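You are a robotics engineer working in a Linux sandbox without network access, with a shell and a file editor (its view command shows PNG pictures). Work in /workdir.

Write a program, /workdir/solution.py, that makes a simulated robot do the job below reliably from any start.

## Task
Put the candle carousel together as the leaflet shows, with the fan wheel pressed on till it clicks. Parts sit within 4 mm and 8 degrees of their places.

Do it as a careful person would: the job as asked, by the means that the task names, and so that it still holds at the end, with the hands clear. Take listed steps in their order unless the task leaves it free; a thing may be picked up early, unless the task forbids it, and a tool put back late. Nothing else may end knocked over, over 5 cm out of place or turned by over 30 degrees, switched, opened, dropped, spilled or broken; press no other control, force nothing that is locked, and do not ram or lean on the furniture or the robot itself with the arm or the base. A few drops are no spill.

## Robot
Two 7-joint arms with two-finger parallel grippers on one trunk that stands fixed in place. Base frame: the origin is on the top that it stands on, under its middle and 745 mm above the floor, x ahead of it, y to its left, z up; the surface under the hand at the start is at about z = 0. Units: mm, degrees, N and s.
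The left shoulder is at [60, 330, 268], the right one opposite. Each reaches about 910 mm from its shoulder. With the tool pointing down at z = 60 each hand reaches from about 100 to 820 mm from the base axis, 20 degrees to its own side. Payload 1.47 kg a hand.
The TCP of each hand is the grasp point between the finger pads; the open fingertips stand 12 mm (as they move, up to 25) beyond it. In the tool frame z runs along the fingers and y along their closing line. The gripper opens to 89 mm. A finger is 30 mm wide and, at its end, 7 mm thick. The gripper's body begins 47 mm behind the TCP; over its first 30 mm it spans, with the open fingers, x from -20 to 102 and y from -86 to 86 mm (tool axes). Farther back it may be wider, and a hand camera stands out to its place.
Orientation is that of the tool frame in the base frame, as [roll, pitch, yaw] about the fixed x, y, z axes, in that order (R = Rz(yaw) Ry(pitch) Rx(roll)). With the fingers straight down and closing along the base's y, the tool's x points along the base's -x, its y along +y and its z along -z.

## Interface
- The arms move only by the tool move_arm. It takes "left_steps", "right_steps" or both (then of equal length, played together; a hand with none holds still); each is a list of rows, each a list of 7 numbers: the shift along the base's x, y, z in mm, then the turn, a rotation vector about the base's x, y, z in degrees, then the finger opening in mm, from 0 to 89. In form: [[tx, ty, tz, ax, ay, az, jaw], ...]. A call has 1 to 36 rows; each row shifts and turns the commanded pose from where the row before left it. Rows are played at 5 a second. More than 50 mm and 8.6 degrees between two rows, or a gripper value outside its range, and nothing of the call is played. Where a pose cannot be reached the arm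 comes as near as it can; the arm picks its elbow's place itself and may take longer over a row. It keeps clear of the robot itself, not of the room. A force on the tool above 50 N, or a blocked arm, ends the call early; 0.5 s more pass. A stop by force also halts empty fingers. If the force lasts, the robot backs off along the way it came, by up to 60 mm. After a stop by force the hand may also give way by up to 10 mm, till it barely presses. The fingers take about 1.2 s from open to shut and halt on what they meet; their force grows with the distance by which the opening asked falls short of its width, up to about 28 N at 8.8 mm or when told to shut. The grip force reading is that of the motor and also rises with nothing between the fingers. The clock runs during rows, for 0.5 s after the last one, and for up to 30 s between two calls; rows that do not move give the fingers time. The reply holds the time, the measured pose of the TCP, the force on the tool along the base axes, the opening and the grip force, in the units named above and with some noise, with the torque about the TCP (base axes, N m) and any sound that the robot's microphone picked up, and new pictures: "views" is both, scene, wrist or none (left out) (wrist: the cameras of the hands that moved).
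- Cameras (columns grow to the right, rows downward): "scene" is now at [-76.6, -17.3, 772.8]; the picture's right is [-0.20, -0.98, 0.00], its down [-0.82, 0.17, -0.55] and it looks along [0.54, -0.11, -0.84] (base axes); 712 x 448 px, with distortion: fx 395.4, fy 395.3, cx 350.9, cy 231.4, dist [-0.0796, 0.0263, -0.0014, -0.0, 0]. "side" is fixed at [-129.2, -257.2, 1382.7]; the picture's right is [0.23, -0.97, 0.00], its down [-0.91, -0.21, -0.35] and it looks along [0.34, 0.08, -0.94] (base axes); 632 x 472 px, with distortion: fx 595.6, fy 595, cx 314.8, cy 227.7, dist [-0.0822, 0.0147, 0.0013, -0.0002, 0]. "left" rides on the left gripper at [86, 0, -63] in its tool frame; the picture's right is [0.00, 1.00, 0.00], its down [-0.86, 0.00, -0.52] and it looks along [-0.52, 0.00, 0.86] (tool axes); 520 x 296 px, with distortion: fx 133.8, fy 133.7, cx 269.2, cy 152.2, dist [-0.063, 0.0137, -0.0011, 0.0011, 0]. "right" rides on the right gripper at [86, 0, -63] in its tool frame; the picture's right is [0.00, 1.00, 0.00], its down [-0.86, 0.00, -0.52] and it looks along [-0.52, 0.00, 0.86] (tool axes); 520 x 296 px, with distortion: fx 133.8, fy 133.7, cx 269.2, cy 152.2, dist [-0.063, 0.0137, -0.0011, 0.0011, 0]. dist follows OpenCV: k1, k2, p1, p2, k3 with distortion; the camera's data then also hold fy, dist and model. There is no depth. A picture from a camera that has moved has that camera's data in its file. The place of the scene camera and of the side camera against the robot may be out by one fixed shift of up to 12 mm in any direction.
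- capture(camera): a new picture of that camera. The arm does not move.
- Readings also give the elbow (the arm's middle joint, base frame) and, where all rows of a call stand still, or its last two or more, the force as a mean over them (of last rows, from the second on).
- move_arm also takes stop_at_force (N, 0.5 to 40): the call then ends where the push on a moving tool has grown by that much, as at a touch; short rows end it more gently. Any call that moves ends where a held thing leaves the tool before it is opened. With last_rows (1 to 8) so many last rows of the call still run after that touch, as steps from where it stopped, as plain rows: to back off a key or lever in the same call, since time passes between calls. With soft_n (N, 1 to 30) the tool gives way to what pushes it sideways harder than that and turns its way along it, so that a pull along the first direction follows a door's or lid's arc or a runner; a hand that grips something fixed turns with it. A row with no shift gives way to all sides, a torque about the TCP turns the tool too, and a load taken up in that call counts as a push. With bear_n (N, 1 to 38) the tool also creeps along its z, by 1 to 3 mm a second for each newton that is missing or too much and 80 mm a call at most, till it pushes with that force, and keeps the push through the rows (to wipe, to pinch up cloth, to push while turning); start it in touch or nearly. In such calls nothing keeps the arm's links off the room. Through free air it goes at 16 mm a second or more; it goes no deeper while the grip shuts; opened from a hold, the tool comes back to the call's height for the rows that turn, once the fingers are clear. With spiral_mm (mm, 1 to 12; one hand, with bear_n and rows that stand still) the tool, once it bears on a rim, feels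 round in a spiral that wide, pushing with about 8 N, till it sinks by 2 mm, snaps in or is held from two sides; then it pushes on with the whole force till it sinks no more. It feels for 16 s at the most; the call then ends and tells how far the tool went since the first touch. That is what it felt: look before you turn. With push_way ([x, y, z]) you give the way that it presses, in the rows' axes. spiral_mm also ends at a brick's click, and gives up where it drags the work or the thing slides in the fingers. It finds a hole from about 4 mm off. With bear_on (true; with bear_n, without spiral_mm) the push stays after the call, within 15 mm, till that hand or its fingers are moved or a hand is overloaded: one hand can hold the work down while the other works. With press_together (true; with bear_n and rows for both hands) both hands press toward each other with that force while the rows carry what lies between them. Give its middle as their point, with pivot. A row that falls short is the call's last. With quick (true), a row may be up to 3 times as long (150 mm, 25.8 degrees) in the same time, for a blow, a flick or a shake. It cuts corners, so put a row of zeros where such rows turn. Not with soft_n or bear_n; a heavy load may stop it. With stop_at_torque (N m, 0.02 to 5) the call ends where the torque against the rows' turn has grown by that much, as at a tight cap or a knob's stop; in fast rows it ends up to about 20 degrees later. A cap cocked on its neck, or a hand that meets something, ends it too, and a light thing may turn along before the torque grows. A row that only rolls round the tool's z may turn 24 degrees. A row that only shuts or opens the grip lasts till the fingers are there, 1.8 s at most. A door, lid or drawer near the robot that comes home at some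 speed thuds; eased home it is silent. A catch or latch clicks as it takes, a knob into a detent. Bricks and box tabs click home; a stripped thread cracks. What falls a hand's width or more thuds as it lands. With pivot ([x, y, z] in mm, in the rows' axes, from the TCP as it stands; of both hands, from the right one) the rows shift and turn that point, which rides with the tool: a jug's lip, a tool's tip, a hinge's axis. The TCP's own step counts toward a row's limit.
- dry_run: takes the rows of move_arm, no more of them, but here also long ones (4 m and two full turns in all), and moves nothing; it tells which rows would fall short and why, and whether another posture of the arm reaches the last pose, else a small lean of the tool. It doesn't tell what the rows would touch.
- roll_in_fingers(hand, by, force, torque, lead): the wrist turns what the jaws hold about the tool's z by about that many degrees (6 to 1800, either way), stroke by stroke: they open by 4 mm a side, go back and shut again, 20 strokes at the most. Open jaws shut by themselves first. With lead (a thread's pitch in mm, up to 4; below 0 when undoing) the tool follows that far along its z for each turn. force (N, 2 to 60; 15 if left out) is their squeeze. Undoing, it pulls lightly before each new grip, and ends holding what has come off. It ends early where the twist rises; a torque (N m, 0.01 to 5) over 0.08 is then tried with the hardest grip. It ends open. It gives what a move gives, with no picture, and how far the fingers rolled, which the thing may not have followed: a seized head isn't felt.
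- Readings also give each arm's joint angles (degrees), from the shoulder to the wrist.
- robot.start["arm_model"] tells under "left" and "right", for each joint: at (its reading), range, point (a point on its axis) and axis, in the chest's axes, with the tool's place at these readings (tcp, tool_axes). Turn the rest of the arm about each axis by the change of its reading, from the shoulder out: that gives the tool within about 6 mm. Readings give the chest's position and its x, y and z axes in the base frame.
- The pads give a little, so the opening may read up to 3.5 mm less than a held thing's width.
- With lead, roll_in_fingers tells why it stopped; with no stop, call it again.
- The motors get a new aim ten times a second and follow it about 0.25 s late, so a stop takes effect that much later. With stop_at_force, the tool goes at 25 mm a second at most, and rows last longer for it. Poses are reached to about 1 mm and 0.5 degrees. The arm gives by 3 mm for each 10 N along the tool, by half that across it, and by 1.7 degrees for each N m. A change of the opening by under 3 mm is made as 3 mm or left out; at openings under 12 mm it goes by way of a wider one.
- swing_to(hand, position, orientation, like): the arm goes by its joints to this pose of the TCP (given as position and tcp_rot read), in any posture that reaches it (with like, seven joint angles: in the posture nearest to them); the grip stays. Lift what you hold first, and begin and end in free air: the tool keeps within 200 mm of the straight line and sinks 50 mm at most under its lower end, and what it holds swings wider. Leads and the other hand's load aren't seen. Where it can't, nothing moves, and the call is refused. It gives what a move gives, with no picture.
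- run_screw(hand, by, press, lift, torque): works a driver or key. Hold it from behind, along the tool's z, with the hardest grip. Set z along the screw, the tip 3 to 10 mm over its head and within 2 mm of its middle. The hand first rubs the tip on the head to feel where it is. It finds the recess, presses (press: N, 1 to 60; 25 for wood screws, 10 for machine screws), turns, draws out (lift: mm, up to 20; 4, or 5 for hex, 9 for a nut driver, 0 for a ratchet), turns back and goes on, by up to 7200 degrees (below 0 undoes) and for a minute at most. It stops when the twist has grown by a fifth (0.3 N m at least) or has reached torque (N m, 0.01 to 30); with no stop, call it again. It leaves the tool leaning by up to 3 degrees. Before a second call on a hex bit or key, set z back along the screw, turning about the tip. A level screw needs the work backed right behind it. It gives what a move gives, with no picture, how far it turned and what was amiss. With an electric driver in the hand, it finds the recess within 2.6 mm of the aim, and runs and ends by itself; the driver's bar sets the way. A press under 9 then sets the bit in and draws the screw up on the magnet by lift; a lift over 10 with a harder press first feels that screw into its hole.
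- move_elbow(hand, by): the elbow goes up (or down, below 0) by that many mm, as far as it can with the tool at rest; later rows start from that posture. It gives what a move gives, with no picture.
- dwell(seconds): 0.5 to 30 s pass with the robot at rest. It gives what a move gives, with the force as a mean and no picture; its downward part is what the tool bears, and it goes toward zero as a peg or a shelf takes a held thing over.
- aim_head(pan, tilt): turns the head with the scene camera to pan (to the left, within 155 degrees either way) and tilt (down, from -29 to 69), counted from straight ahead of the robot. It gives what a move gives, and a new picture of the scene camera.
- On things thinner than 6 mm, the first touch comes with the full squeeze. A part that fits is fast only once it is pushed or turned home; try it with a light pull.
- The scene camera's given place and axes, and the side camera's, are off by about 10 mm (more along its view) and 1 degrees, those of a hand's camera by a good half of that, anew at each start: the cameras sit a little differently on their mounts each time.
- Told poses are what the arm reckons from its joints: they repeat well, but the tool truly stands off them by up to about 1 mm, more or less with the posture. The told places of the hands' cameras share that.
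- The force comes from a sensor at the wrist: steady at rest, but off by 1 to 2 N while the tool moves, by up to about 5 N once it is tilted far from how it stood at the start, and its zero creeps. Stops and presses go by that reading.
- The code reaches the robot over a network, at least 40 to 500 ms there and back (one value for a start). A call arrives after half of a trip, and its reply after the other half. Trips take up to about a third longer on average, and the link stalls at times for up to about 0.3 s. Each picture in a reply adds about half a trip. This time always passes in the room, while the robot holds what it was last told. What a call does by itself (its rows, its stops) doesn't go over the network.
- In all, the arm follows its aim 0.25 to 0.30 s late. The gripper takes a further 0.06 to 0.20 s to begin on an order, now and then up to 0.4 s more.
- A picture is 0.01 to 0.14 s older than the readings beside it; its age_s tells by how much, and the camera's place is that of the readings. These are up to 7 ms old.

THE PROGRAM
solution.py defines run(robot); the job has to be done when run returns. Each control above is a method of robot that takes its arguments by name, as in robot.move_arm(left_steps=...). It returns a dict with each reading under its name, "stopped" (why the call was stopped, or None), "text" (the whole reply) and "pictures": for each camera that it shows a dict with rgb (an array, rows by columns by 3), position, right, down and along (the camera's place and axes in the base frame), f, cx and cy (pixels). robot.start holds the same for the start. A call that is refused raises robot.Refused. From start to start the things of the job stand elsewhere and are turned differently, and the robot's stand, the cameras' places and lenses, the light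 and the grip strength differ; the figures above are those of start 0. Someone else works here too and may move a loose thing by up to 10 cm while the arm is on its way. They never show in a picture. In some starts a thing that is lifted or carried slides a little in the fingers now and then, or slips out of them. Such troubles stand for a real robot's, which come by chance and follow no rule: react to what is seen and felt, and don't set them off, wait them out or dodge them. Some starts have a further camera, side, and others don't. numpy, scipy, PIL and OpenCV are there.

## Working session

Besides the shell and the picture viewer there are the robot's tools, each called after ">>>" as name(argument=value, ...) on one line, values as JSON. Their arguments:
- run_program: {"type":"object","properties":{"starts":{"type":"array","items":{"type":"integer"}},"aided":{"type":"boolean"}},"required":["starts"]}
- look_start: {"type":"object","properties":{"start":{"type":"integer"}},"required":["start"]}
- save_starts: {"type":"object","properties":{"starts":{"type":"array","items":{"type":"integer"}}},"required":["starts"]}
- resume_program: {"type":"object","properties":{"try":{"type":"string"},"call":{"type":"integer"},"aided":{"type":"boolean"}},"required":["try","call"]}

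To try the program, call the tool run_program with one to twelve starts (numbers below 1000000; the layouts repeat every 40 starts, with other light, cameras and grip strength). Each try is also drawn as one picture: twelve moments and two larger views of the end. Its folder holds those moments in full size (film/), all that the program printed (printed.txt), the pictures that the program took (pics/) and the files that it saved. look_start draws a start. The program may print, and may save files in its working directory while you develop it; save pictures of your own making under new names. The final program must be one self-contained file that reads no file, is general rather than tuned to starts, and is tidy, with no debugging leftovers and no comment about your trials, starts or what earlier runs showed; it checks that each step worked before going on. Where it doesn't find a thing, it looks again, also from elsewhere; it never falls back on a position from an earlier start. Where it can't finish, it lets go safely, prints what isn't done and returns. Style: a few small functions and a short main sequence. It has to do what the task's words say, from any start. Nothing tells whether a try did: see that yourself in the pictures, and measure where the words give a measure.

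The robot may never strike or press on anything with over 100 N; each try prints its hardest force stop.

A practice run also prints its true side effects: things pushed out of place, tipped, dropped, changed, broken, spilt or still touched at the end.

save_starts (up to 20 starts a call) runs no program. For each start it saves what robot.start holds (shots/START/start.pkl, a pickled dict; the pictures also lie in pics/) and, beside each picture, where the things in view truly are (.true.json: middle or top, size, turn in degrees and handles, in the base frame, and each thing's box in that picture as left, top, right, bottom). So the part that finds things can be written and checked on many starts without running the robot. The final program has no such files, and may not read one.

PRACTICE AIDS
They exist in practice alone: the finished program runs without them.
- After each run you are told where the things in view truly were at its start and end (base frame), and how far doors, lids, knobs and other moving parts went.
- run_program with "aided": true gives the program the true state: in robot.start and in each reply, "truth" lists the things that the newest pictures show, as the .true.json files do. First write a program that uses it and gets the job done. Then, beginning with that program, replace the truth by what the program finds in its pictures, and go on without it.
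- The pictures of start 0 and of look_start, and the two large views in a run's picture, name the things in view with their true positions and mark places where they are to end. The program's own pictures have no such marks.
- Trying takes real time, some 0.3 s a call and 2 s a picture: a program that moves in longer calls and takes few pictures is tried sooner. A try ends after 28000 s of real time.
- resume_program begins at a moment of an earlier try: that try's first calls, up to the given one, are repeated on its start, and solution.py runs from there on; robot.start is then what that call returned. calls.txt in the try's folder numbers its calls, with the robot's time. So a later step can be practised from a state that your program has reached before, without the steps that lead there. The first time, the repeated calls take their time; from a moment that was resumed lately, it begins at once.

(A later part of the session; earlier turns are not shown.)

```bash
cd /workdir && cat src/p5_grips.py src/p6_look.py
```

```text
# ---------------------------------------------------------------- steps and grips

# The leaflet's steps: the part, the part that its seats are reckoned from, those seats, and how deep it goes in.
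Step = collections.namedtuple('Step', 'kind parent seats depth')
STEPS = [
    Step('turntable', 'base', ring(0, 4.5, [60]), 13.5),
    Step('fir', 'turntable', ring(FIGURE_RING, DISC_TOP - 8, [240]), 8),
    Step('snowman', 'turntable', ring(FIGURE_RING, DISC_TOP - 8, [0]), 8),
    Step('bell', 'turntable', ring(FIGURE_RING, DISC_TOP - 8, [120]), 8),
    Step('post', 'base', ring(POST_RING, 4.5, [0, 120, 240]), 13.5),
    Step('crown', 'base', ring(0, 128, [0]), 45.5),
    Step('candle', 'base', ring(CANDLE_RING, 4, [60, 180, 300]), 15),
    Step('wheel', 'crown', ring(0, 50, [30]), 10.5),
    Step('vane', 'wheel', ring(VANE_RING, -10, range(0, 360, 60)), 10),
    Step('finial', 'wheel', ring(0, -9, [0]), 9),
]
SPINNING = 'turntable', 'fir', 'snowman', 'bell', 'wheel', 'vane', 'finial'
FOLDS = {'turntable': 3, 'crown': 3, 'wheel': 6, 'vane': 1}


def symmetries(kind):
    return turn('z', np.arange(0, 360, 360 / FOLDS.get(kind, 24)))


def pinch(point, width, depth, cost=0, rolls=(0,), yaws=(0,), play=200):
    """A place to pinch a part: the width there, how far the tips go past it, and the tilt that costs 1."""
    return [(pose(point, (roll, 0, 0)) @ turn('z', yaw), width, depth, cost, play) for roll in rolls for yaw in yaws]


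PINCHES = {
    'turntable': pinch((0, 0, 125), 8, 17, yaws=(0, 30, 60, 90), play=20) + pinch((0, 0, 55), 14, 12, 2, yaws=(0, 60)),
    'fir': pinch((0, 0, 31), 21.6, 9) + pinch((0, 0, 44), 16, 9, 1) + pinch((0, 0, 14.5), 26, 9, 1),
    'snowman': pinch((0, 0, 38), 18, 9) + pinch((0, 0, 19), 25, 9, 1),
    'bell': pinch((0, 0, 27), 19, 9) + pinch((0, 0, 10), 26, 9, 1) + pinch((0, 0, 46), 6.6, 6, 2),
    'post': pinch((0, 0, 106), 18, 11) + pinch((0, 0, 70), 16.4, 9, .5) + pinch((0, 0, 35), 17, 9, 1),
    'crown': (pinch((40, 0, -5), 24, 3, yaws=[180], play=15) + pinch((40, 0, -5), 24, 3, .5, play=15)),
    'candle': pinch((0, 0, 56), 14, 9) + pinch((0, 0, 20), 14, 9, 1),
    'wheel': pinch((0, 0, -7), 60, 7, yaws=[30], play=10) + pinch((0, 0, -20), 24, 4, 1, rolls=[180], play=20),
    'vane': (pinch((22, 0, 16), 10, 3.5, yaws=[180], play=15) + pinch((22, 0, 16), 10, 3.5, 1.5, play=15)
             + pinch((85, 0, 16), 2, -3, 2, (-60, 120), (0, 180), 20) + pinch((-5, 0, 11), 22, 5, 2, (-90, 90), (0, 180), 20)
             + pinch((-5, 0, 16), 10, 6, 2, [180], (0, 180), 20) + pinch((26, 0, 16), 12, 5, 3, (-90, 90), (0, 180), 15)
             + pinch((26, 0, 16), 15, 6, 4, (-135, -45, 45, 135), (0, 180), 10)),
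    'finial': pinch((0, 0, 32), 17, 8) + pinch((0, 0, 11), 15.6, 8, 1),
}

# A grip: the tool's pose in the part's frame, and how far back the fingers are clear of the part.
Grip = collections.namedtuple('Grip', 'cost tool width standoff')
Choice = collections.namedtuple('Choice', 'cost grip frame joints')
TAKING, LEAVING = 14, 9  # How much wider than a part the fingers open.
HOVER, LIFT = 18, 45  # How far over its seat a part is measured, and how far it is lifted at first.


@functools.lru_cache(None)
def grips(kind):
    """All the ways to hold a part in which only the pads touch it."""
    shape, found = SHAPES[kind], []
    room = Room(shape.skin[::2])
    for (frame, width, depth, cost, play), tilt in itertools.product(PINCHES[kind], range(-120, 121, 10)):
        for side, short in itertools.product((0, -5, 5, -10, 10), (0, 2, 4)) if abs(tilt) <= 2 * play else ():
            tool = frame @ pointing_down(0, tilt) @ pose((side, 0, depth - short - tip_reach(width)))
            if room.hand_gap(tool[None], width + TAKING)[0] > 2 and room.hand_gap(tool[None], width + 3)[0] > 0:
                standoff = 55 - local(tool, shape.corners)[:, 2].min()
                found.append(Grip(cost + (tilt / play) ** 2 + (side / 10) ** 2 + (short / 3.5) ** 2, tool, width, standoff))
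    return found


class Station:
    """The poses, of which any will do, in which an arm is to take or leave a part."""

    def __init__(self, arm, room, frames, spare, rise, dislike=lambda tools: 0):
        self.arm, self.room, self.frames, self.spare, self.rise, self.dislike = arm, room, frames, spare, rise, dislike

    def rough(self, grip):
        """The least that each pose can cost: by the tool's tilt, and endless where the hand meets the table."""
        tools = self.frames @ grip.tool
        corners = box_corners(np.r_[hand_boxes(grip.width), hand_boxes(grip.width + self.spare)]).reshape(-1, 3)
        clear = (tools[:, 2, :3] @ corners.T).min(1) + tools[:, 2, 3] > 1.2
        shyness = 3 * sum(likeness(tools, setback, 120) for setback in self.arm.setbacks)
        return np.where(clear, (angle(tools[:, :3, 2], -UP) / 45) ** 2 + self.dislike(tools) + shyness, np.inf)

    def rate(self, grip):
        """The cost of each pose, with the way in and the way out, and the posture for it."""
        costs, tools = self.rough(grip), self.frames @ grip.tool
        costs[np.argsort(costs)[36:]] = np.inf
        ways = [tools, backed(tools, grip.standoff), raised(tools, self.rise), backed(tools, 18), raised(tools, self.rise / 2)]
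        gaps, joints = np.where(np.isfinite(costs), Room.FAR, 0.), np.zeros((len(tools), 7))
        for way, jaw in [(tools, grip.width)] + [(way, grip.width + self.spare) for way in ways]:
            if (free := gaps > 1).any():
                gaps[free] = np.minimum(gaps[free], self.room.hand_gap(way[free], jaw))
        if (free := gaps > 1).any():
            joints[free] = self.arm.reach(tools[free])[0]
            postures, strain = self.arm.follow(np.concatenate([way[free] for way in ways[:3]]), np.tile(joints[free], (3, 1)), 10)
            costs[free] += strain.reshape(3, -1).max(0) / 20
            gaps[free] = np.minimum(gaps[free], self.room.link_gap(self.arm, postures).reshape(3, -1).min(0) - 5)
        return np.where(gaps > 1, costs + ((8 - gaps).clip(0) / 4) ** 2 + (Room.FAR - gaps) / 100, np.inf), joints

    def best(self, grip):
        costs, joints = self.rate(grip)
        return Choice(costs.min(), grip, self.frames[costs.argmin()], joints[costs.argmin()])


def cheapest(kind, *stations, enough=4, limit=25):
    """Grips that suit all the stations, the cheapest first, each as its choice at the first station."""
    bounds = np.array([grip.cost + sum(np.min(station.rough(grip)) for station in stations) for grip in grips(kind)])
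    tools, found = np.array([grip.tool for grip in grips(kind)]), []
    for _ in range(200):
        index = bounds.argmin()
        if bounds[index] > limit or len(found) >= enough and min(each.cost for each in found) < bounds[index] + len(found) / enough:
            break
        grip = grips(kind)[index]
        choice = stations[0].best(grip)
        cost = grip.cost + choice.cost
        for station in stations[1:]:
            cost += station.best(grip).cost if np.isfinite(cost) else 0
        found += [choice._replace(cost=cost)] * bool(np.isfinite(cost))
        bounds += min(1.5, (cost - bounds[index]).clip(0) / 3) * likeness(tools, grip.tool, 12)
        bounds[index] = np.inf
    return sorted(found, key=lambda choice: choice.cost)


class Relay:
    """The ways in which an arm can take a part from the other hand and then seat it."""

    def __init__(self, cell, arm, step):
        self.turns = symmetries(step.kind)
        self.choices = cheapest(step.kind, seat_station(cell, arm, step), enough=20)

    def rough(self, given):
        tips = [placed(grip.tool, np.array([[0, 0, 15]]))[0] for grip in [given] + [each.grip for each in self.choices[:1]]]
        return max(0, 35 - length(tips[0] - tips[-1])) / 10

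    def best(self, given):
        """The best grip beside the given one, with those turns of the part that keep the hands apart."""
        hands = np.concatenate([hand_shape(round(given.width + spare)).skin for spare in (0, LEAVING)])
        room, best = Room(placed(given.tool, hands[hands[:, 2] > -130])), Choice(np.inf, None, None, None)
        for choice in self.choices:
            if choice.cost < best.cost:
                tools, gaps = self.turns @ choice.grip.tool, np.full(len(self.turns), 9.)
                for back, spare in ((0, 0), (0, TAKING), (25, TAKING)):
                    if (free := gaps > 2.5).any():
                        gaps[free] = np.minimum(gaps[free], room.hand_gap(backed(tools[free], back), choice.grip.width + spare))
                cost = choice.cost + ((9 - gaps.max()) / 3) ** 2
                if gaps.max() > 2.5 and cost < best.cost:
                    best = choice._replace(cost=cost, frame=self.turns[gaps > max(2.5, gaps.max() - 1)])
        return best


def free_seats(cell, step):
    seats = cell.part(step.parent).pose @ step.seats
    return [seat for seat in seats if not any(thing.kind == step.kind and apart(thing.pose, seat) < 12 for thing in cell.built)]


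def seat_station(cell, arm, step, but=None):
    """Where to leave a part. It is best held near its peg, with the camera outside the carousel and low down."""
    axis = cell.part('base').pose[:2, 3]
    frames = np.concatenate([seat @ symmetries(step.kind) for seat in free_seats(cell, step)])

    def dislike(tools):
        outside = length(tools[:, :2, 3] + EYE[0] * tools[:, :2, 0] - axis) - length(tools[:, :2, 3] - axis)
        lever = length(tools[:, :2, 3] + 15 * tools[:, :2, 2] - frames[:, :2, 3])
        return 1.5 * (tools[:, 2, 0] + .3).clip(0) + (EYE[0] - outside) / 400 + (lever - 50).clip(0)

    return Station(arm, cell.room(arm, but), frames, LEAVING, step.depth + HOVER, dislike)


def pick_station(cell, arm, part):
    """Where to take a part. A vane may be taken a little askew: the fingers roll it as they shut."""
    frames, askew = part.pose @ symmetries(part.kind), 0
    if part.kind == 'vane':
        rolls = np.array([0, -12, 12, -24, 24])
        frames, askew = part.pose @ pose((0, 0, 16)) @ turn('x', rolls) @ pose((0, 0, -16)), (rolls / 15) ** 2
    elif part.kind == 'crown':
        frames = np.r_[frames, frames @ pose((0, 0, -10), (180, 0, 0))]
    elif part.kind not in FOLDS:
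        frames = frames @ turn('z', np.degrees(np.arctan2(part.pose[2, 1], part.pose[2, 0])))
    return Station(arm, cell.room(arm, part), frames, TAKING, LIFT, lambda tools: askew)


def plan_pick(cell, part, step):
    """The grip and the arm for a part: one that also seats it, else one for passing it on, else any."""
    sources = [pick_station(cell, arm, part) for arm in cell.arms if arm.sign * (part.middle()[1] - cell.middle()) > -260]
    sequels = [(0, lambda arm: [seat_station(cell, arm, step, part)]), (3, lambda arm: [Relay(cell, arm.other, step)]), (12, lambda arm: [])]
    plans = []
    for extra, sequel in sequels:
        for source in sources:
            limit = min([25] + [cost for cost, _, _ in plans]) - extra
            if limit > 4 * bool(extra):
                choices = cheapest(part.kind, source, *sequel(source.arm), limit=limit)
                plans += [(choice.cost + extra, choice, source.arm) for choice in choices]
    if not plans:
        raise Trouble(f'there is no room to grip the {part.kind}')
    return min(plans, key=lambda plan: plan[0])[1:]


# ---------------------------------------------------------------- looking

def overview(cell, jitter=0):
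    """Pictures of the whole table from above."""
    half = cell.high[1] - cell.middle()
    height = max([250] + [thing.points()[:, 2].max() + 80 for thing in cell.built])
    pictures = []
    for arm in cell.arms:
        for x, y in ((260, .1), (440, .1), (440, .41), (260, .41), (260, .72), (440, .72)):
            tool = pose((x, cell.middle() + arm.sign * y * half, height)) @ pointing_down(-90 * arm.sign)
            try:
                go(cell, arm, nudged(tool, jitter * CHANCE.uniform(-1, 1, 6) * [60, 20, 0, 0, 0, 50]))
                arm.set_jaw(89)
                pictures.append(arm.picture())
            except Trouble as trouble:
                print('A view is left out:', trouble)
    return pictures


def calibrate(cell, arm, base, pictures):
    """Find out how a hand camera truly sits, from close pictures of the base. Returns the base."""
    pictures = [picture for picture in pictures if picture.arm is arm]
    for x, y, z, yaw, tilt in ((0, 0, 105, -100, 0), (0, 0, 105, -40, 0), (0, 0, 105, 50, 0), (-40, 60, 135, -50, 25)):
        above = pose((*base.pose[:2, 3] + [x, arm.sign * y], 230)) @ pointing_down(arm.sign * yaw, tilt)
        go(cell, arm, above)
        arm.glide(raised(above, z - 230), pace=5, stop_at_force=5)
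        pictures.append(arm.picture())
        arm.glide(above)
    views = cell.views(pictures, base)
    where, _ = fit(base.shape, base.pose, views, (16, 12, 8, 6), UPRIGHT / [3, 3, 1, 1, 1, 3000], calibrate=True)
    where = examine('base', where, views).pose
    return Thing('base', *fit(base.shape, where, views, (4, 3, 3, 2, 2, 1.5, 1.5, 1.5), UPRIGHT, calibrate=True))


def find_furniture(cell, kind, pictures):
    views = cell.views(pictures)
    poses = search(kind, views, (100, cell.low[1], 0), (*cell.high[:2], 30))
    return max((examine(kind, where, views) for where in poses[:2]), key=lambda thing: thing.sure)


def find_parts(cell, pictures):
    """Find all the parts that are not yet in their places."""
    kinds = collections.Counter(KIT) - collections.Counter(thing.kind for thing in cell.built)
    low, high = (20, cell.low[1], 0), (*cell.high[:2], 140)
    cell.loose = find(kinds.elements(), pictures, cell.fixed + cell.built, cell.table, low, high)


def survey(cell):
    """Get to know the table, the cameras, the furniture and the parts."""
    for arm in cell.arms:
        unfold(cell, arm)
    for attempt in range(3):
        pictures = overview(cell, jitter=bool(attempt))
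        cell.table = find_table(pictures)
        base = find_furniture(cell, 'base', pictures)
        bases = [calibrate(cell, arm, base, pictures) for arm in cell.arms]
        if min(each.sure for each in bases) > .3 and apart(bases[0].pose, bases[1].pose) < 5:
            break
    else:
        raise Trouble('the base is not found')
    cell.table = find_table(pictures)
    cell.set_walls(*np.sort(cell.table[:, :2], 0)[2], np.sort(cell.table[:, 1])[1])
    cell.built.append(bases[0])
    for kind in ('rack', 'tray', 'leaflet'):
        cell.fixed.append(find_furniture(cell, kind, pictures))
    cell.fixed.append(Thing('stand', cell.fixed[-1].pose))
    find_parts(cell, pictures)


def vantages(arm, room, spots, distance, liked):
    """Poses for a close look at some spots: the tools, their postures, their costs and their directions from there."""
    middle = (spots.min(0) + spots.max(0)) / 2
    yaw, tilt, far = np.array(list(itertools.product(range(0, 360, 20), (liked, liked + 20, liked + 40), (1, 1.35, 1.9)))).T
    tools = pose(middle) @ pointing_down(yaw + CHANCE.uniform(0, 20), tilt) @ pose(np.outer(far * distance, (.276, 0, -.961)) - EYE)
    eyes = placed(tools, EYE[None])
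    rays = spots + unit(eyes - spots) * np.arange(12, 140, 4)[:, None, None, None]
    hidden = (room.tree.query(rays, distance_upper_bound=3)[0] < 3).any(0).mean(1)
    joints, strain = arm.reach(tools)
    free = np.minimum(room.hand_gap(tools, arm.width), room.link_gap(arm, joints)) > 20
    costs = np.where(free, 3 * far + 6 * hidden + (tilt - liked) / 40 + strain / 20, np.inf)
    return tools, joints, costs, unit(eyes[:, 0] - middle)


def visit(cell, arm, tools, joints, costs):
    """Travel to the cheapest of these poses that there is a way to. Returns its number, or None."""
    for best in np.argsort(costs)[:min(5, np.isfinite(costs).sum())]:
        try:
            travel(cell, arm, tools[best], joints[best])
            return best
        except NoWay:
            continue
    return None


def close_ups(cell, part, count=2):
    """Pictures of a part from nearby and from different sides."""
    arm = cell.arms[int(part.middle()[1] < cell.middle())]
    park(cell, arm.other)
    tools, joints, costs, sides = vantages(arm, cell.room(arm), CHANCE.choice(part.points(), 30), 1.2 * part.shape.radius + 105, -30)
    pictures = []
    while len(pictures) < count and (best := visit(cell, arm, tools, joints, costs)) is not None:
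        pictures.append(arm.picture())
        costs = costs + 6 * (1 - angle(sides, sides[best]) / 70).clip(0)
    if not pictures:
        raise Trouble(f'there is no room to look at the {part.kind}')
    return pictures


def watchers(cell, arm, mouth, seated):
    """Bring the other hand's camera beside a seat, out of the way of the work. Returns the arms that see the seat."""
    points = arm.held.points()
    spots = np.r_[CHANCE.choice(points[points[:, 2] < points[:, 2].min() + 45], 24), mouth + CHANCE.normal((0, 0, 3), (3, 3, 0), (12, 3))]
    swept = [placed(tool, hand_shape(round(arm.width + LEAVING)).skin) for tool in (seated, backed(seated, arm.grip.standoff))]
    room = cell.room(arm.other, parked=False, extra=swept)
    tools, joints, costs, sides = vantages(arm.other, room, spots, 150, -45)
    placed_well = visit(cell, arm.other, tools, joints, costs - 4 * abs(sides @ arm.tool[:3, 1])) is not None
    return [arm, arm.other] if placed_well else [arm]


def levelled(part, views):
    """The part set upright, if the views agree with that."""
    if angle(part.pose[:3, 2], UP) < 15:
        upright = nudged(part.pose @ pose(part.shape.middle), np.r_[0, 0, 0, np.degrees(np.cross(part.pose[:3, 2], UP))])
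        where, score = fit(part.shape, upright @ pose(-part.shape.middle), views, (2, 1.5, 1.5), (30, 30, 30, .01, .01, 30))
        if score > fit(part.shape, part.pose, views, (1.5,))[1] - .04:
            part.pose = where
    return part


def look_closer(cell, part):
    """Measure a loose part from close by, or find it round about. Returns None if it is not there."""
    for _ in range(3):
        pictures, aim = close_ups(cell, part), part.middle()
        cell.loose.remove(part)
        views, kinds = cell.views(pictures), wanted(cell, part.kind)
        offers = [examine(kind, part.pose, views) for kind in kinds]
        if max(offer.sure for offer in offers) < .55:
            low, high = np.maximum(aim * (1, 1, 0) - 140, (20, cell.low[1], 0)), np.minimum(aim + (140, 140, 80), cell.high)
            offers += find(kinds, pictures, cell.things(), cell.table, low, high)
        part = max(offers, key=lambda offer: offer.sure)
        if part.sure < .35:
            return None
        cell.loose.append(levelled(part, views))
        if length(part.middle() - aim) < 25:
            return part
    return None


def wanted(cell, kind):
    """This kind, and the one that may be taken for it while that is still loose."""
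    return [kind] + [twin for twin in TWINS if kind in TWINS and twin != kind and all(thing.kind != twin for thing in cell.built)]


def locate(cell, kind):
    """A loose part of this kind, well measured. Looks over the table again if none is where it was."""
    for attempt in range(3):
        if attempt:
            find_parts(cell, overview(cell, jitter=1))
        for part in [thing for each in wanted(cell, kind) for thing in cell.loose if thing.kind == each]:
            part = look_closer(cell, part)
            if part and part.kind == kind:
                return part
    raise Trouble(f'no {kind} is to be seen')


def move_carousel(cell, reference, measured):
    """Shift all that is built with one of its parts, and turn what turns with that part."""
    step = step_between(reference.pose, measured)
    about = pose(reference.pose[:3, 3])
    for thing in cell.built:
        spin = step[5] * ((thing.kind in SPINNING) == (reference.kind in SPINNING))
        thing.pose = shifted(about @ turn('z', spin) @ inverse(about) @ thing.pose, step[:3] * [1, 1, 0])


def track(cell, kind, pictures):
    """Measure where the carousel stands and how it is turned, by one of its parts."""
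    reference = cell.part(kind)
    views = cell.views(pictures, reference)
    spins = np.array([0, -10, 10, -22, 22, -45, 45] if kind in SPINNING else [0])
    fits = [fit(reference.shape, reference.pose @ turn('z', spin), views, (6, 4, 3, 2, 2, 1.5), UPRIGHT / [6, 6, 1, 1, 1, 6]) for spin in spins]
    where, score = fits[np.argmax([score for _, score in fits] - abs(spins) / 2000)]
    if score > .25:
        move_carousel(cell, reference, where)
    elif kind != 'base':
        track(cell, 'base', pictures)
    else:
        centre = reference.pose[:3, 3]
        base = examine('base', search('base', views, centre - (200, 200, 0), centre + (200, 200, 30))[0], views)
        if base.sure > .4:
            choices = base.pose @ turn('z', [0, 120, 240])
            move_carousel(cell, reference, choices[angle(choices[:, :3, 0], reference.pose[:3, 0]).argmin()])


def register(cell, picture, thing, spot):
    """Correct a picture's place, so that it shows a thing round a spot just where the thing is taken to be."""
    where, _ = fit(thing.shape, thing.pose, cell.views([picture], thing), (3, 2, 1.5, 1.5), (2, 2, .01, .01, .01, .01), near=spot)
    picture.told, picture.tool = shifted([picture.told, picture.tool], thing.pose[:3, 3] - where[:3, 3])


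def measure_held(cell, arm, pictures):
    """Measure how the part sits in the fingers. Only a second camera can tell whether it has slid or tipped."""
    part, views, axes = arm.held, cell.views(pictures, arm.held), arm.tool[:3, :3]
    if len(views) == 1:
        poses = [fit(part.shape, part.pose, views, (3, 2, 1.5), (.5, 1, .1, .1, .1, .1), axes)[0]]
    else:
        pad = arm.tool @ pose((0, 0, 15))
        slips = [pad @ turn('y', tip) @ inverse(pad) @ raised(part.pose, -slide) for slide in (0, 5, 10) for tip in (0, -7, 7, -15, 15, -28, 28)]
        poses = [fit(part.shape, slip, views, (4, 3, 2, 2, 1.5), (3, 2, 3, .7, 2, .7), axes)[0] for slip in slips]
    scores = np.array([np.mean([fit(part.shape, where, [view], (1.5,))[1] for view in views]) for where in poses])
    best = np.argmax(scores + .15 * contrast(views, np.array(poses), part.shape.probes(300, 8)) + .06 * (np.arange(len(poses)) == 0))
    if scores[best] > .15:
        arm.hold(part, poses[best])
    return scores[best]
```

```bash
cd /workdir && cat src/p7_work.py src/x_dev.py build.sh tr.sh tv.sh
```

```text
# ---------------------------------------------------------------- handling

def take(cell, arm, part, choice):
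    """Shut the fingers on a part, after a last look at it."""
    grip, tool, planned = choice.grip, choice.frame @ choice.grip.tool, part.pose
    travel(cell, arm, backed(tool, grip.standoff), choice.joints)
    arm.set_jaw(grip.width + TAKING)
    pictures, slack = [arm.picture()], (4, 4, .3, .3, .3, 3)
    if arm.other.held:
        pictures, slack = pictures + [arm.other.picture()], (4, 4, 4, 6, 6, 6)
        measure_held(cell, arm.other, pictures)
    where, score = fit(part.shape, part.pose, cell.views(pictures, part), (5, 4, 3, 2, 2, 1.5), slack)
    if score < .2 or length(step_between(planned, where) * [1, 1, 1, .6, .6, .6]) > 10:
        raise Trouble(f'the {part.kind} is not where it was')
    tool = where @ inverse(planned) @ tool
    arm.approach(backed(tool, grip.standoff - 22))
    arm.glide(tool, pace=3, stop_at_force=5)
    if apart(arm.tool, tool) < 3.5:
        arm.set_jaw(0)
    if arm.jaw or not -5 < arm.width - grip.width < 5:
        width = arm.width
        arm.set_jaw(grip.width + TAKING)
        arm.glide(backed(tool, grip.standoff), pace=10)
        raise Trouble(f'the fingers missed the {part.kind}: they stood at {width:.0f} mm')
    arm.grip = grip._replace(width=max(arm.width, grip.width - 1.5))
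    arm.hold(part, tool @ inverse(grip.tool))


def let_go(arm):
    """Open the fingers and draw them off the part."""
    arm.held = None
    arm.set_jaw(arm.grip.width + LEAVING + 1)
    arm.glide(backed(arm.aim, arm.grip.standoff), pace=10)


def pick_up(cell, part, step):
    choice, arm = plan_pick(cell, part, step)
    park(cell, arm.other)
    take(cell, arm, part, choice)
    if arm.glide(raised(arm.aim, LIFT), pace=4, stop_at_force=12):
        let_go(arm)
        raise Trouble(f'the {part.kind} is stuck')


def random_frames(arm, tilts, low, high, count=3000):
    """Poses of a held part with the tool in a box, tilted toward the other arm's side."""
    bearing, tilt, yaw = CHANCE.uniform((-130, tilts[0], 0), (-50, tilts[1], 360), (count, 3)).T
    tools = pose(CHANCE.uniform(low, high, (count, 3))) @ turn('z', arm.sign * bearing) @ turn('y', -tilt) @ pointing_down(yaw)
    return tools @ inverse(arm.grip.tool)


def meetings(cell, giver, choice):
    """Places for the hands to meet, off the carousel: the giver's poses and postures, their costs, and the taker's choices."""
    taker, part = giver.other, giver.held
    frames = random_frames(giver, (10, 95), (170, cell.middle() - 330, 170), (480, cell.middle() + 330, 340))
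    turns = choice.frame[CHANCE.choice(len(choice.frame), len(frames))]
    gives, takes = frames @ giver.grip.tool, frames @ turns @ choice.grip.tool
    near = (1 - length(frames[:, :2, 3] - cell.part('base').pose[:2, 3]) / 220).clip(0)
    shared = 2 * near + frames[:, 2, 3] / 200 + taker.sign * takes[:, 1, 2]
    leans = (angle(gives[:, :3, 2], -UP) / 45) ** 2 + (angle(takes[:, :3, 2], -UP) / 45) ** 2
    best = np.argsort(shared + leans)[:250]
    best = best[np.argsort(shared[best] + leans[best] + (giver.reach(gives[best])[1] + taker.reach(takes[best])[1]) / 20)[:36]]
    giving, postures = Station(giver, cell.room(giver), frames[best], LEAVING, LIFT).rate(giver.grip)
    taking, joints = Station(taker, cell.room(taker), (frames @ turns)[best], TAKING, LIFT).rate(choice.grip)
    crowded = cell.room(giver).gap(placed(frames[best], part.shape.skin[::5])) < 30
    choices = [choice._replace(frame=frame, joints=posture) for frame, posture in zip((frames @ turns)[best], joints)]
    return gives[best], postures, shared[best] + giving + taking + 9 * crowded, choices


def hand_over(cell, giver, step):
    """Pass the part to the other hand, which takes it so that it can be seated."""
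    taker, part = giver.other, giver.held
    choice = Relay(cell, taker, step).best(giver.grip)
    if choice.grip is None:
        raise Trouble(f'the other hand cannot take the {part.kind}')
    park(cell, taker)
    tools, postures, costs, choices = meetings(cell, giver, choice)
    meeting = visit(cell, giver, tools, postures, costs)
    if meeting is None:
        raise Trouble('there is no place for the hands to meet')
    take(cell, taker, part, choices[meeting])
    let_go(giver)
    park(cell, giver)


def put_down(cell, arm):
    """Lay the held part on its side on a free spot of the table, or lower it where it is if there is none."""
    shape, room = arm.held.shape, cell.room(arm)
    frames = random_frames(arm, (-45, 45), (130, cell.low[1] + 170, 0), (500, cell.high[1] - 170, 0))
    frames[:, 2, 3] += 2 - placed(frames, shape.corners[::3])[..., 2].min(1)
    middles = placed(frames, shape.middle[None])[:, 0]
    dislike = middles[:, 2] / 10 - 3 * abs(frames[:, 2, 1]) + (shape.radius + 60 - room.tree.query(middles)[0]).clip(0) / 10
    costs, joints = Station(arm, room, frames, LEAVING, LIFT, lambda tools: dislike).rate(arm.grip)
    attempt(park, cell, arm.other)
    visit(cell, arm, raised(frames @ arm.grip.tool, LIFT), joints, costs)
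    arm.glide(raised(arm.aim, -lowest(arm, arm.aim) - 5), pace=2.5, stop_at_force=4)
    let_go(arm)


# ---------------------------------------------------------------- seating

def pecks(*rings):
    """Offsets at which to feel for a hole: the middle, then rings given by radius and count."""
    return np.concatenate([np.zeros((1, 3))] + [ring(radius, 0, np.arange(count) * 360 / count)[:, :3, 3] for radius, count in rings])


def hover(cell, arm, step):
    """Bring the held part over a free seat and measure both. Returns the seat and the arms that see it, or None if the grip will not do."""
    for _ in range(4):
        choice = seat_station(cell, arm, step, arm.held).best(arm.grip)
        if choice.cost > 9:
            return None
        seated = choice.frame @ arm.grip.tool
        go(cell, arm, raised(seated, step.depth + HOVER), choice.joints)
        arms = watchers(cell, arm, raised(choice.frame, step.depth)[:3, 3], seated)
        seat = sight(cell, arms, step, choice.frame)
        if length(step_between(raised(seat, step.depth + HOVER), arm.held.pose)) < 8:
            return seat, arms
    raise Trouble(f'the {step.kind} does not come to rest over its seat')


def sight(cell, arms, step, seat):
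    """Measure the first arm's part against its seat. Returns the seat."""
    pictures, parent = [arm.picture() for arm in arms], cell.part(step.parent)
    seat = inverse(parent.pose) @ seat
    track(cell, step.parent, pictures)
    seat = parent.pose @ seat
    for picture in pictures:
        register(cell, picture, parent, raised(seat, step.depth)[:3, 3])
    measure_held(cell, arms[0], pictures)
    return seat


def lower(arm, seat, depth):
    """Lower the held part from over the rim till it rests; once it is in, give way to the hole. Returns its height over the seat."""
    arm.glide(raised(arm.aim, -depth - 7), pace=1, stop_at_force=3)
    if 1.5 < arm.held.pose[2, 3] - seat[2, 3] < depth - .7:
        arm.play(np.zeros((12, 6)), bear_n=5, soft_n=1.5, push_way=[0, 0, -1])
    return arm.held.pose[2, 3] - seat[2, 3]


def insert(cell, arms, step, seat):
    """Feel the held part into its seat, with a new look whenever some pecks have failed."""
    arm = arms[0]
    for offsets in (pecks(), pecks((1.4, 6)), pecks((1.4, 6), (2.7, 12))):
        for offset in offsets:
            above = shifted(seat, offset + (step.depth + 4) * UP) @ arm.grip.tool
            arm.approach(above)
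            if lower(arm, seat, step.depth) < min(step.depth / 2 - 1, 4):
                return
            arm.glide(raised(arm.aim, above[2, 3] - arm.aim[2, 3]), pace=10)
        arm.glide(raised(seat, step.depth + HOVER) @ arm.grip.tool)
        seat = sight(cell, arms, step, seat)
    raise Trouble(f'the {step.kind} does not go in')


def is_seated(cell, part, step):
    """Count a part as built if it sits in one of its seats."""
    middle = pose(part.shape.middle)
    for seat in free_seats(cell, step):
        errors = step_between(seat @ symmetries(step.kind) @ middle, part.pose @ middle)
        if ((length(errors[:, :3]) < 3.5) & (length(errors[:, 3:5]) < 6) & (abs(errors[:, 5]) < 8)).any():
            cell.loose.remove(part)
            cell.built.append(Thing(part.kind, seat))
            return True
    return False


def confirm(cell, arms, step, part):
    """Look at a part that was just let go. If it is not clearly seated, it is the next to get a closer look."""
    pictures = [arm.picture() for arm in arms]
    track(cell, step.parent, pictures)
    cell.loose.remove(part)
    views = cell.views(pictures)
    seen = levelled(examine(part.kind, part.pose, views), views)
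    cell.loose.insert(0, seen)
    if not (len(arms) > 1 and seen.sure > .4 and is_seated(cell, seen, step)):
        cell.loose[0] = part


def mount(cell, step):
    """One go at putting a part into its place, from wherever the last go has left things."""
    if not cell.holder():
        part = locate(cell, step.kind)
        if is_seated(cell, part, step):
            return
        pick_up(cell, part, step)
    for _ in range(3):
        arm, part = cell.holder(), cell.holder().held
        if ready := hover(cell, arm, step):
            seat, arms = ready
            insert(cell, arms, step, seat)
            let_go(arm)
            return confirm(cell, arms, step, part)
        hand_over(cell, arm, step)
    raise Trouble(f'no hand can seat the {step.kind}')


def press_wheel(cell):
    """Press on the hub with shut fingers until the wheel clicks."""
    arm = cell.arms[int(cell.part('wheel').pose[1, 3] < cell.middle())]
    on_hub = pointing_down(-90 * arm.sign) @ pose((0, 0, -tip_reach(0)))
    go(cell, arm, shifted(on_hub, cell.part('wheel').pose[:3, 3] + 40 * UP))
    arm.set_jaw(0)
    track(cell, 'wheel', [arm.picture()])
    hub = shifted(on_hub, cell.part('wheel').pose[:3, 3])
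    arm.approach(raised(hub, 8))
    arm.rest()
    zero, clicks = arm.force, arm.clicks
    arm.glide(raised(hub, -5), pace=1.5, stop_at_force=4)
    for _ in range(30):
        if arm.clicks > clicks or (arm.force - zero)[2] > 38:
            break
        drift = .6 * step_between(arm.tool, hub)[:2]
        arm.play([[*drift, -1.5, 0, 0, 0], np.zeros(6), np.zeros(6)])
    arm.glide(raised(hub, 15), pace=3)
    arm.glide(raised(hub, 50))
    if arm.clicks == clicks:
        raise Trouble('the wheel did not click')


# ---------------------------------------------------------------- the job

def assemble(cell, step):
    """Do one step of the leaflet. A part that keeps giving trouble is put down and taken anew."""
    troubles = 0
    for _ in range(2 * len(step.seats) + 16):
        if not free_seats(cell, step):
            return step.kind != 'wheel' or any(attempt(press_wheel, cell) for _ in range(3))
        worked = attempt(mount, cell, step)
        for arm in cell.arms:
            arm.setbacks = [] if worked else arm.setbacks + [arm.goal]
        troubles = troubles + 1 if cell.holder() else 0
        if troubles > 2:
            attempt(put_down, cell, cell.holder())
    return False


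def run(robot):
    cell = Cell(robot)
    steps = list(STEPS)
    if attempt(survey, cell):
        while steps and assemble(cell, steps[0]):
            steps.pop(0)
    if cell.holder():
        attempt(put_down, cell, cell.holder())
    for arm in cell.arms:
        attempt(park, cell, arm)
    print('Not done: ' + ', '.join(step.kind for step in steps) if steps else 'The carousel is complete.')


# ======== development only
import pickle, time, traceback, os
np.set_printoptions(suppress=True,precision=1,linewidth=200)
def ypr(T): return np.r_[T[:3,3],Rotation.from_matrix(T[:3,:3]).as_euler('xyz',degrees=True)]
class Dev: calls=0; pics=0; depth=0; log=None; data=None; t0=time.time(); cell=None; cpu={}
def note(*a):
    Dev.log.write('%4d %4.0f %s%s\n'%(Dev.calls,time.time()-Dev.t0,'  '*Dev.depth,' '.join(map(str,a)))); Dev.log.flush()
def dump(*rec): pickle.dump(rec,Dev.data); Dev.data.flush()
def snap(cell):
    T=lambda L:[(t.kind,t.pose.copy(),t.sure) for t in L]
    return dict(fixed=T(cell.fixed),built=T(cell.built),loose=T(cell.loose),table=cell.table,low=cell.low.copy(),high=cell.high.copy(),
      extra={k:v for k,v in vars(cell).items() if isinstance(v,(bool,int,float))},
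      arms=[dict(mount_error=a.mount_error,table_colour=a.table_colour,jaw=a.jaw,tool=a.tool,joints=a.joints,width=a.width,clicks=a.clicks,grip=a.grip and tuple(a.grip),held=cell.loose.index(a.held) if a.held in cell.loose else None) for a in cell.arms])
def restore(cell,s,live=False):
    for k in('fixed','built','loose'): setattr(cell,k,[Thing(*t) for t in s[k]])
    cell.table=s['table']; cell.set_walls(*s['high'][:2],s['low'][1]); vars(cell).update(s['extra'])
    for a,d in zip(cell.arms,s['arms']):
        vars(a).update({k:v for k,v in d.items() if not(live and k in('tool','joints','width'))}); a.grip=d['grip'] and Grip(*d['grip']); a.held=None if d['held'] is None else cell.loose[d['held']]
class Proxy:
    def __init__(s,r): s.r=r; s.start=r.start; s.Refused=r.Refused
    def __getattr__(s,n):
        def f(**k):
            try: rep=getattr(s.r,n)(**k)
            except s.r.Refused as e: Dev.calls+=1; note('REFUSED',n,e); raise
            Dev.calls+=1; Dev.last=rep
            if time.time()-Dev.t0>CAP: raise RuntimeError('out of time')
            if rep['stopped'] and not(k.get('stop_at_force') and 'left' not in rep['stopped'][5:]): note('stopped:',n,rep['stopped'][:150])
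            for l in rep['text'].split('\n'):
                if 'heard' in l: note(l)
            return rep
        return f
def show(v):
    if isinstance(v,Thing): return '%s%s s%.2f'%(v.kind,ypr(v.pose),v.sure)
    if isinstance(v,Arm): return v.side[0].upper()
    if isinstance(v,Step): return v.kind
    if isinstance(v,Choice): g=v.grip; return 'cost %.1f w%.0f tip%s z%s lean %.0f'%(v.cost,g.width,placed(g.tool,np.array([[0,0,tip_reach(g.width)]]))[0],g.tool[:3,2],angle((v.frame@g.tool)[:3,2],-UP))
    if isinstance(v,np.ndarray) and v.shape==(4,4): return str(ypr(v))
    if isinstance(v,(float,np.floating)): return '%.2f'%v
    if isinstance(v,(str,bool)): return str(v)
    if isinstance(v,(list,tuple)) and len(v)<30: return ' '.join(filter(None,map(show,v[-3:] if len(v)>5 and isinstance(v[0],Thing) and v[0].kind=='robot' else v)))
    return ''
def traced(name,state=False,quiet=False):
    g=globals(); f=g[name]
    def w(*a,**k):
        if state: dump('state',name,Dev.calls,Dev.pics,snap(Dev.cell))
        t=time.process_time(); args=show(a)
        if not quiet: note(name,args); Dev.depth+=1
        try: r=f(*a,**k)
        except Trouble as e: note('!!',name,e); raise
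        finally: Dev.depth-=not quiet; Dev.cpu[name]=Dev.cpu.get(name,0)+time.process_time()-t
        if quiet==1 or (not quiet and show(r)): note(name+' '+args if quiet else '','->',show(r))
        return r
    g[name]=w
_pic=Arm.picture
def picture(a):
    p=_pic(a); d=dict(Dev.last['pictures'][a.side]); rgb=d.pop('rgb'); Dev.pics+=1; p.n=Dev.pics
    dump('pic',Dev.pics,Dev.calls,a.side,d,cv2.imencode('.png',np.asarray(rgb,np.uint8))[1],snap(Dev.cell),Dev.last.get('truth')); note('picture',Dev.pics,show(a),ypr(a.tool),versus()); return p
def versus():
    a=Dev.cell.holder()
    if not a or not Dev.last.get('truth'): return ''
    mid=placed(a.held.pose,np.array([[-12*(a.held.kind=='crown'),0,0]])+a.held.shape.middle)[0]
    ts=sorted([t for t in Dev.last['truth'] if a.held.kind in t['name']],key=lambda t:length(t['centre']-mid))
    return 'TRUTH %s tilt %d/%.0f'%((ts[0]['centre']-mid)@a.tool[:3,:3],ts[0]['tilt'],angle(a.held.pose[:3,2],UP)) if ts and a.held.kind!='crown' and length(ts[0]['centre']-mid)<40 else ''
Arm.picture=picture
_fit=fit
def fit(shape,where,views,*a,**k):
    r=_fit(shape,where,views,*a,**k); import sys; who=sys._getframe(1).f_code.co_name
    if who in('take','register','calibrate'): note('fit',who,step_between(where@pose(shape.middle),r[0]@pose(shape.middle)),'%.2f'%r[1])
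    return r
_hold=Arm.hold
def hold(a,part,where): s=step_between(part.pose@pose(part.shape.middle),where@pose(part.shape.middle)); _hold(a,part,where); note('hold',show(a),'w%.1f'%a.width,(s.reshape(2,3)@a.tool[:3,:3]).ravel(),versus())
Arm.hold=hold
_mc=move_carousel
def move_carousel(cell,ref,m): note('carousel by',ref.kind,step_between(ref.pose,m)[[0,1,5]]); _mc(cell,ref,m)
_Cell=Cell
class Cell(_Cell):
    def __init__(s,r): super().__init__(r); Dev.cell=s
_run=run
RESUME=None; CAP=2400
def run(robot):
    Dev.log=open('trace.txt','w'); Dev.data=open('data.pkl','wb'); Dev.t0=time.time()
    for n in('mount','pick_up','hand_over','put_down','hover','press_wheel'): traced(n,True)
    for n in('survey','calibrate','locate','look_closer','take','insert','confirm','find_parts'): traced(n)
    for n in('find_furniture','plan_pick','lower','measure_held','is_seated','find','levelled','watchers'): traced(n,quiet=1)
    for n in('travel','close_ups','track','examine'): traced(n,quiet=2)
    if RESUME:
        f=open(RESUME[0],'rb')
        while not((r:=pickle.load(f))[0]=='state' and r[2]==RESUME[1]): pass
        globals()['survey']=lambda cell: restore(cell,r[4],True); Dev.calls=RESUME[1]
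    try: _run(Proxy(robot))
    except Exception: note(traceback.format_exc()); print(traceback.format_exc()[-600:])
    note('cpu',{k:round(v) for k,v in Dev.cpu.items()}); print('calls',Dev.calls,'pics',Dev.pics,'real %.0f cpu %.0f'%(time.time()-Dev.t0,time.process_time()),'built',len(Dev.cell.built)-1)
#!/bin/bash
# ./build.sh         -> development build;  ./build.sh final -> clean build;  ./build.sh RUN CALL -> development build that resumes
cd /workdir/src; cat p?_*.py > ../solution.py
[ "$1" = final ] || cat x_dev.py >> ../solution.py
[ -n "$2" ] && echo "RESUME=('/workdir/runs/$1/data.pkl',$2)" >> ../solution.py
cd ..; python -c "import solution" && python -m pyflakes solution.py 2>/dev/null | head; wc -l solution.py
#!/bin/bash
# compact trace
grep -vE "stopped: move_arm stopped in row [0-9]+ \((left|right) hand\): the force on the tool changed|  locate|pick_up|  take |look_closer|is_seated.*False|^ *[0-9]+ +[0-9]+ +-> |  hover|  insert|  confirm|picture [^T]*$" runs/$1/trace.txt | sed -E 's/ +/ /g; s/\[ /[/g; s/plan_pick [a-z]+\[[^]]*\] s[0-9.]+ [a-z]+/plan/; s/lower ([LR]) \[[^]]*\] [0-9.]*/lower/; s/(picture [0-9]+ [LR]) \[[^]]*\]/\1/; s/levelled .*->/seen/; s/find ([a-z ]*).*->/find \1->/; s/watchers ([LR]) [^-]*(-[0-9][^-]*)*->/watchers/; s/is_seated .*-> True/SEATED/; s/ -0\./ 0./g' | cut -c1-150
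#!/bin/bash
# very compact trace from a pattern on
./tr.sh $1 | sed -n "/$2/,\$p" | grep -vE "fit register|watchers [LR] [LR]|carousel by|!! (mount|locate|close_ups|take|hand_over|hover|sight) |picture" | sed -E 's/^ ([0-9]+) [0-9]+/\1/; s/measure_held/mh/; s/TRUTH/T/' | awk '/lower->/{printf "%s ",$NF; next} /mh [LR] ->/{printf "mh%s ",$NF; next} {print}' | cut -c1-125
```

```bash
cd /workdir && export OMP_NUM_THREADS=1 && ./build.sh && cp -r src v/src_025
```

```text
1694 solution.py
```

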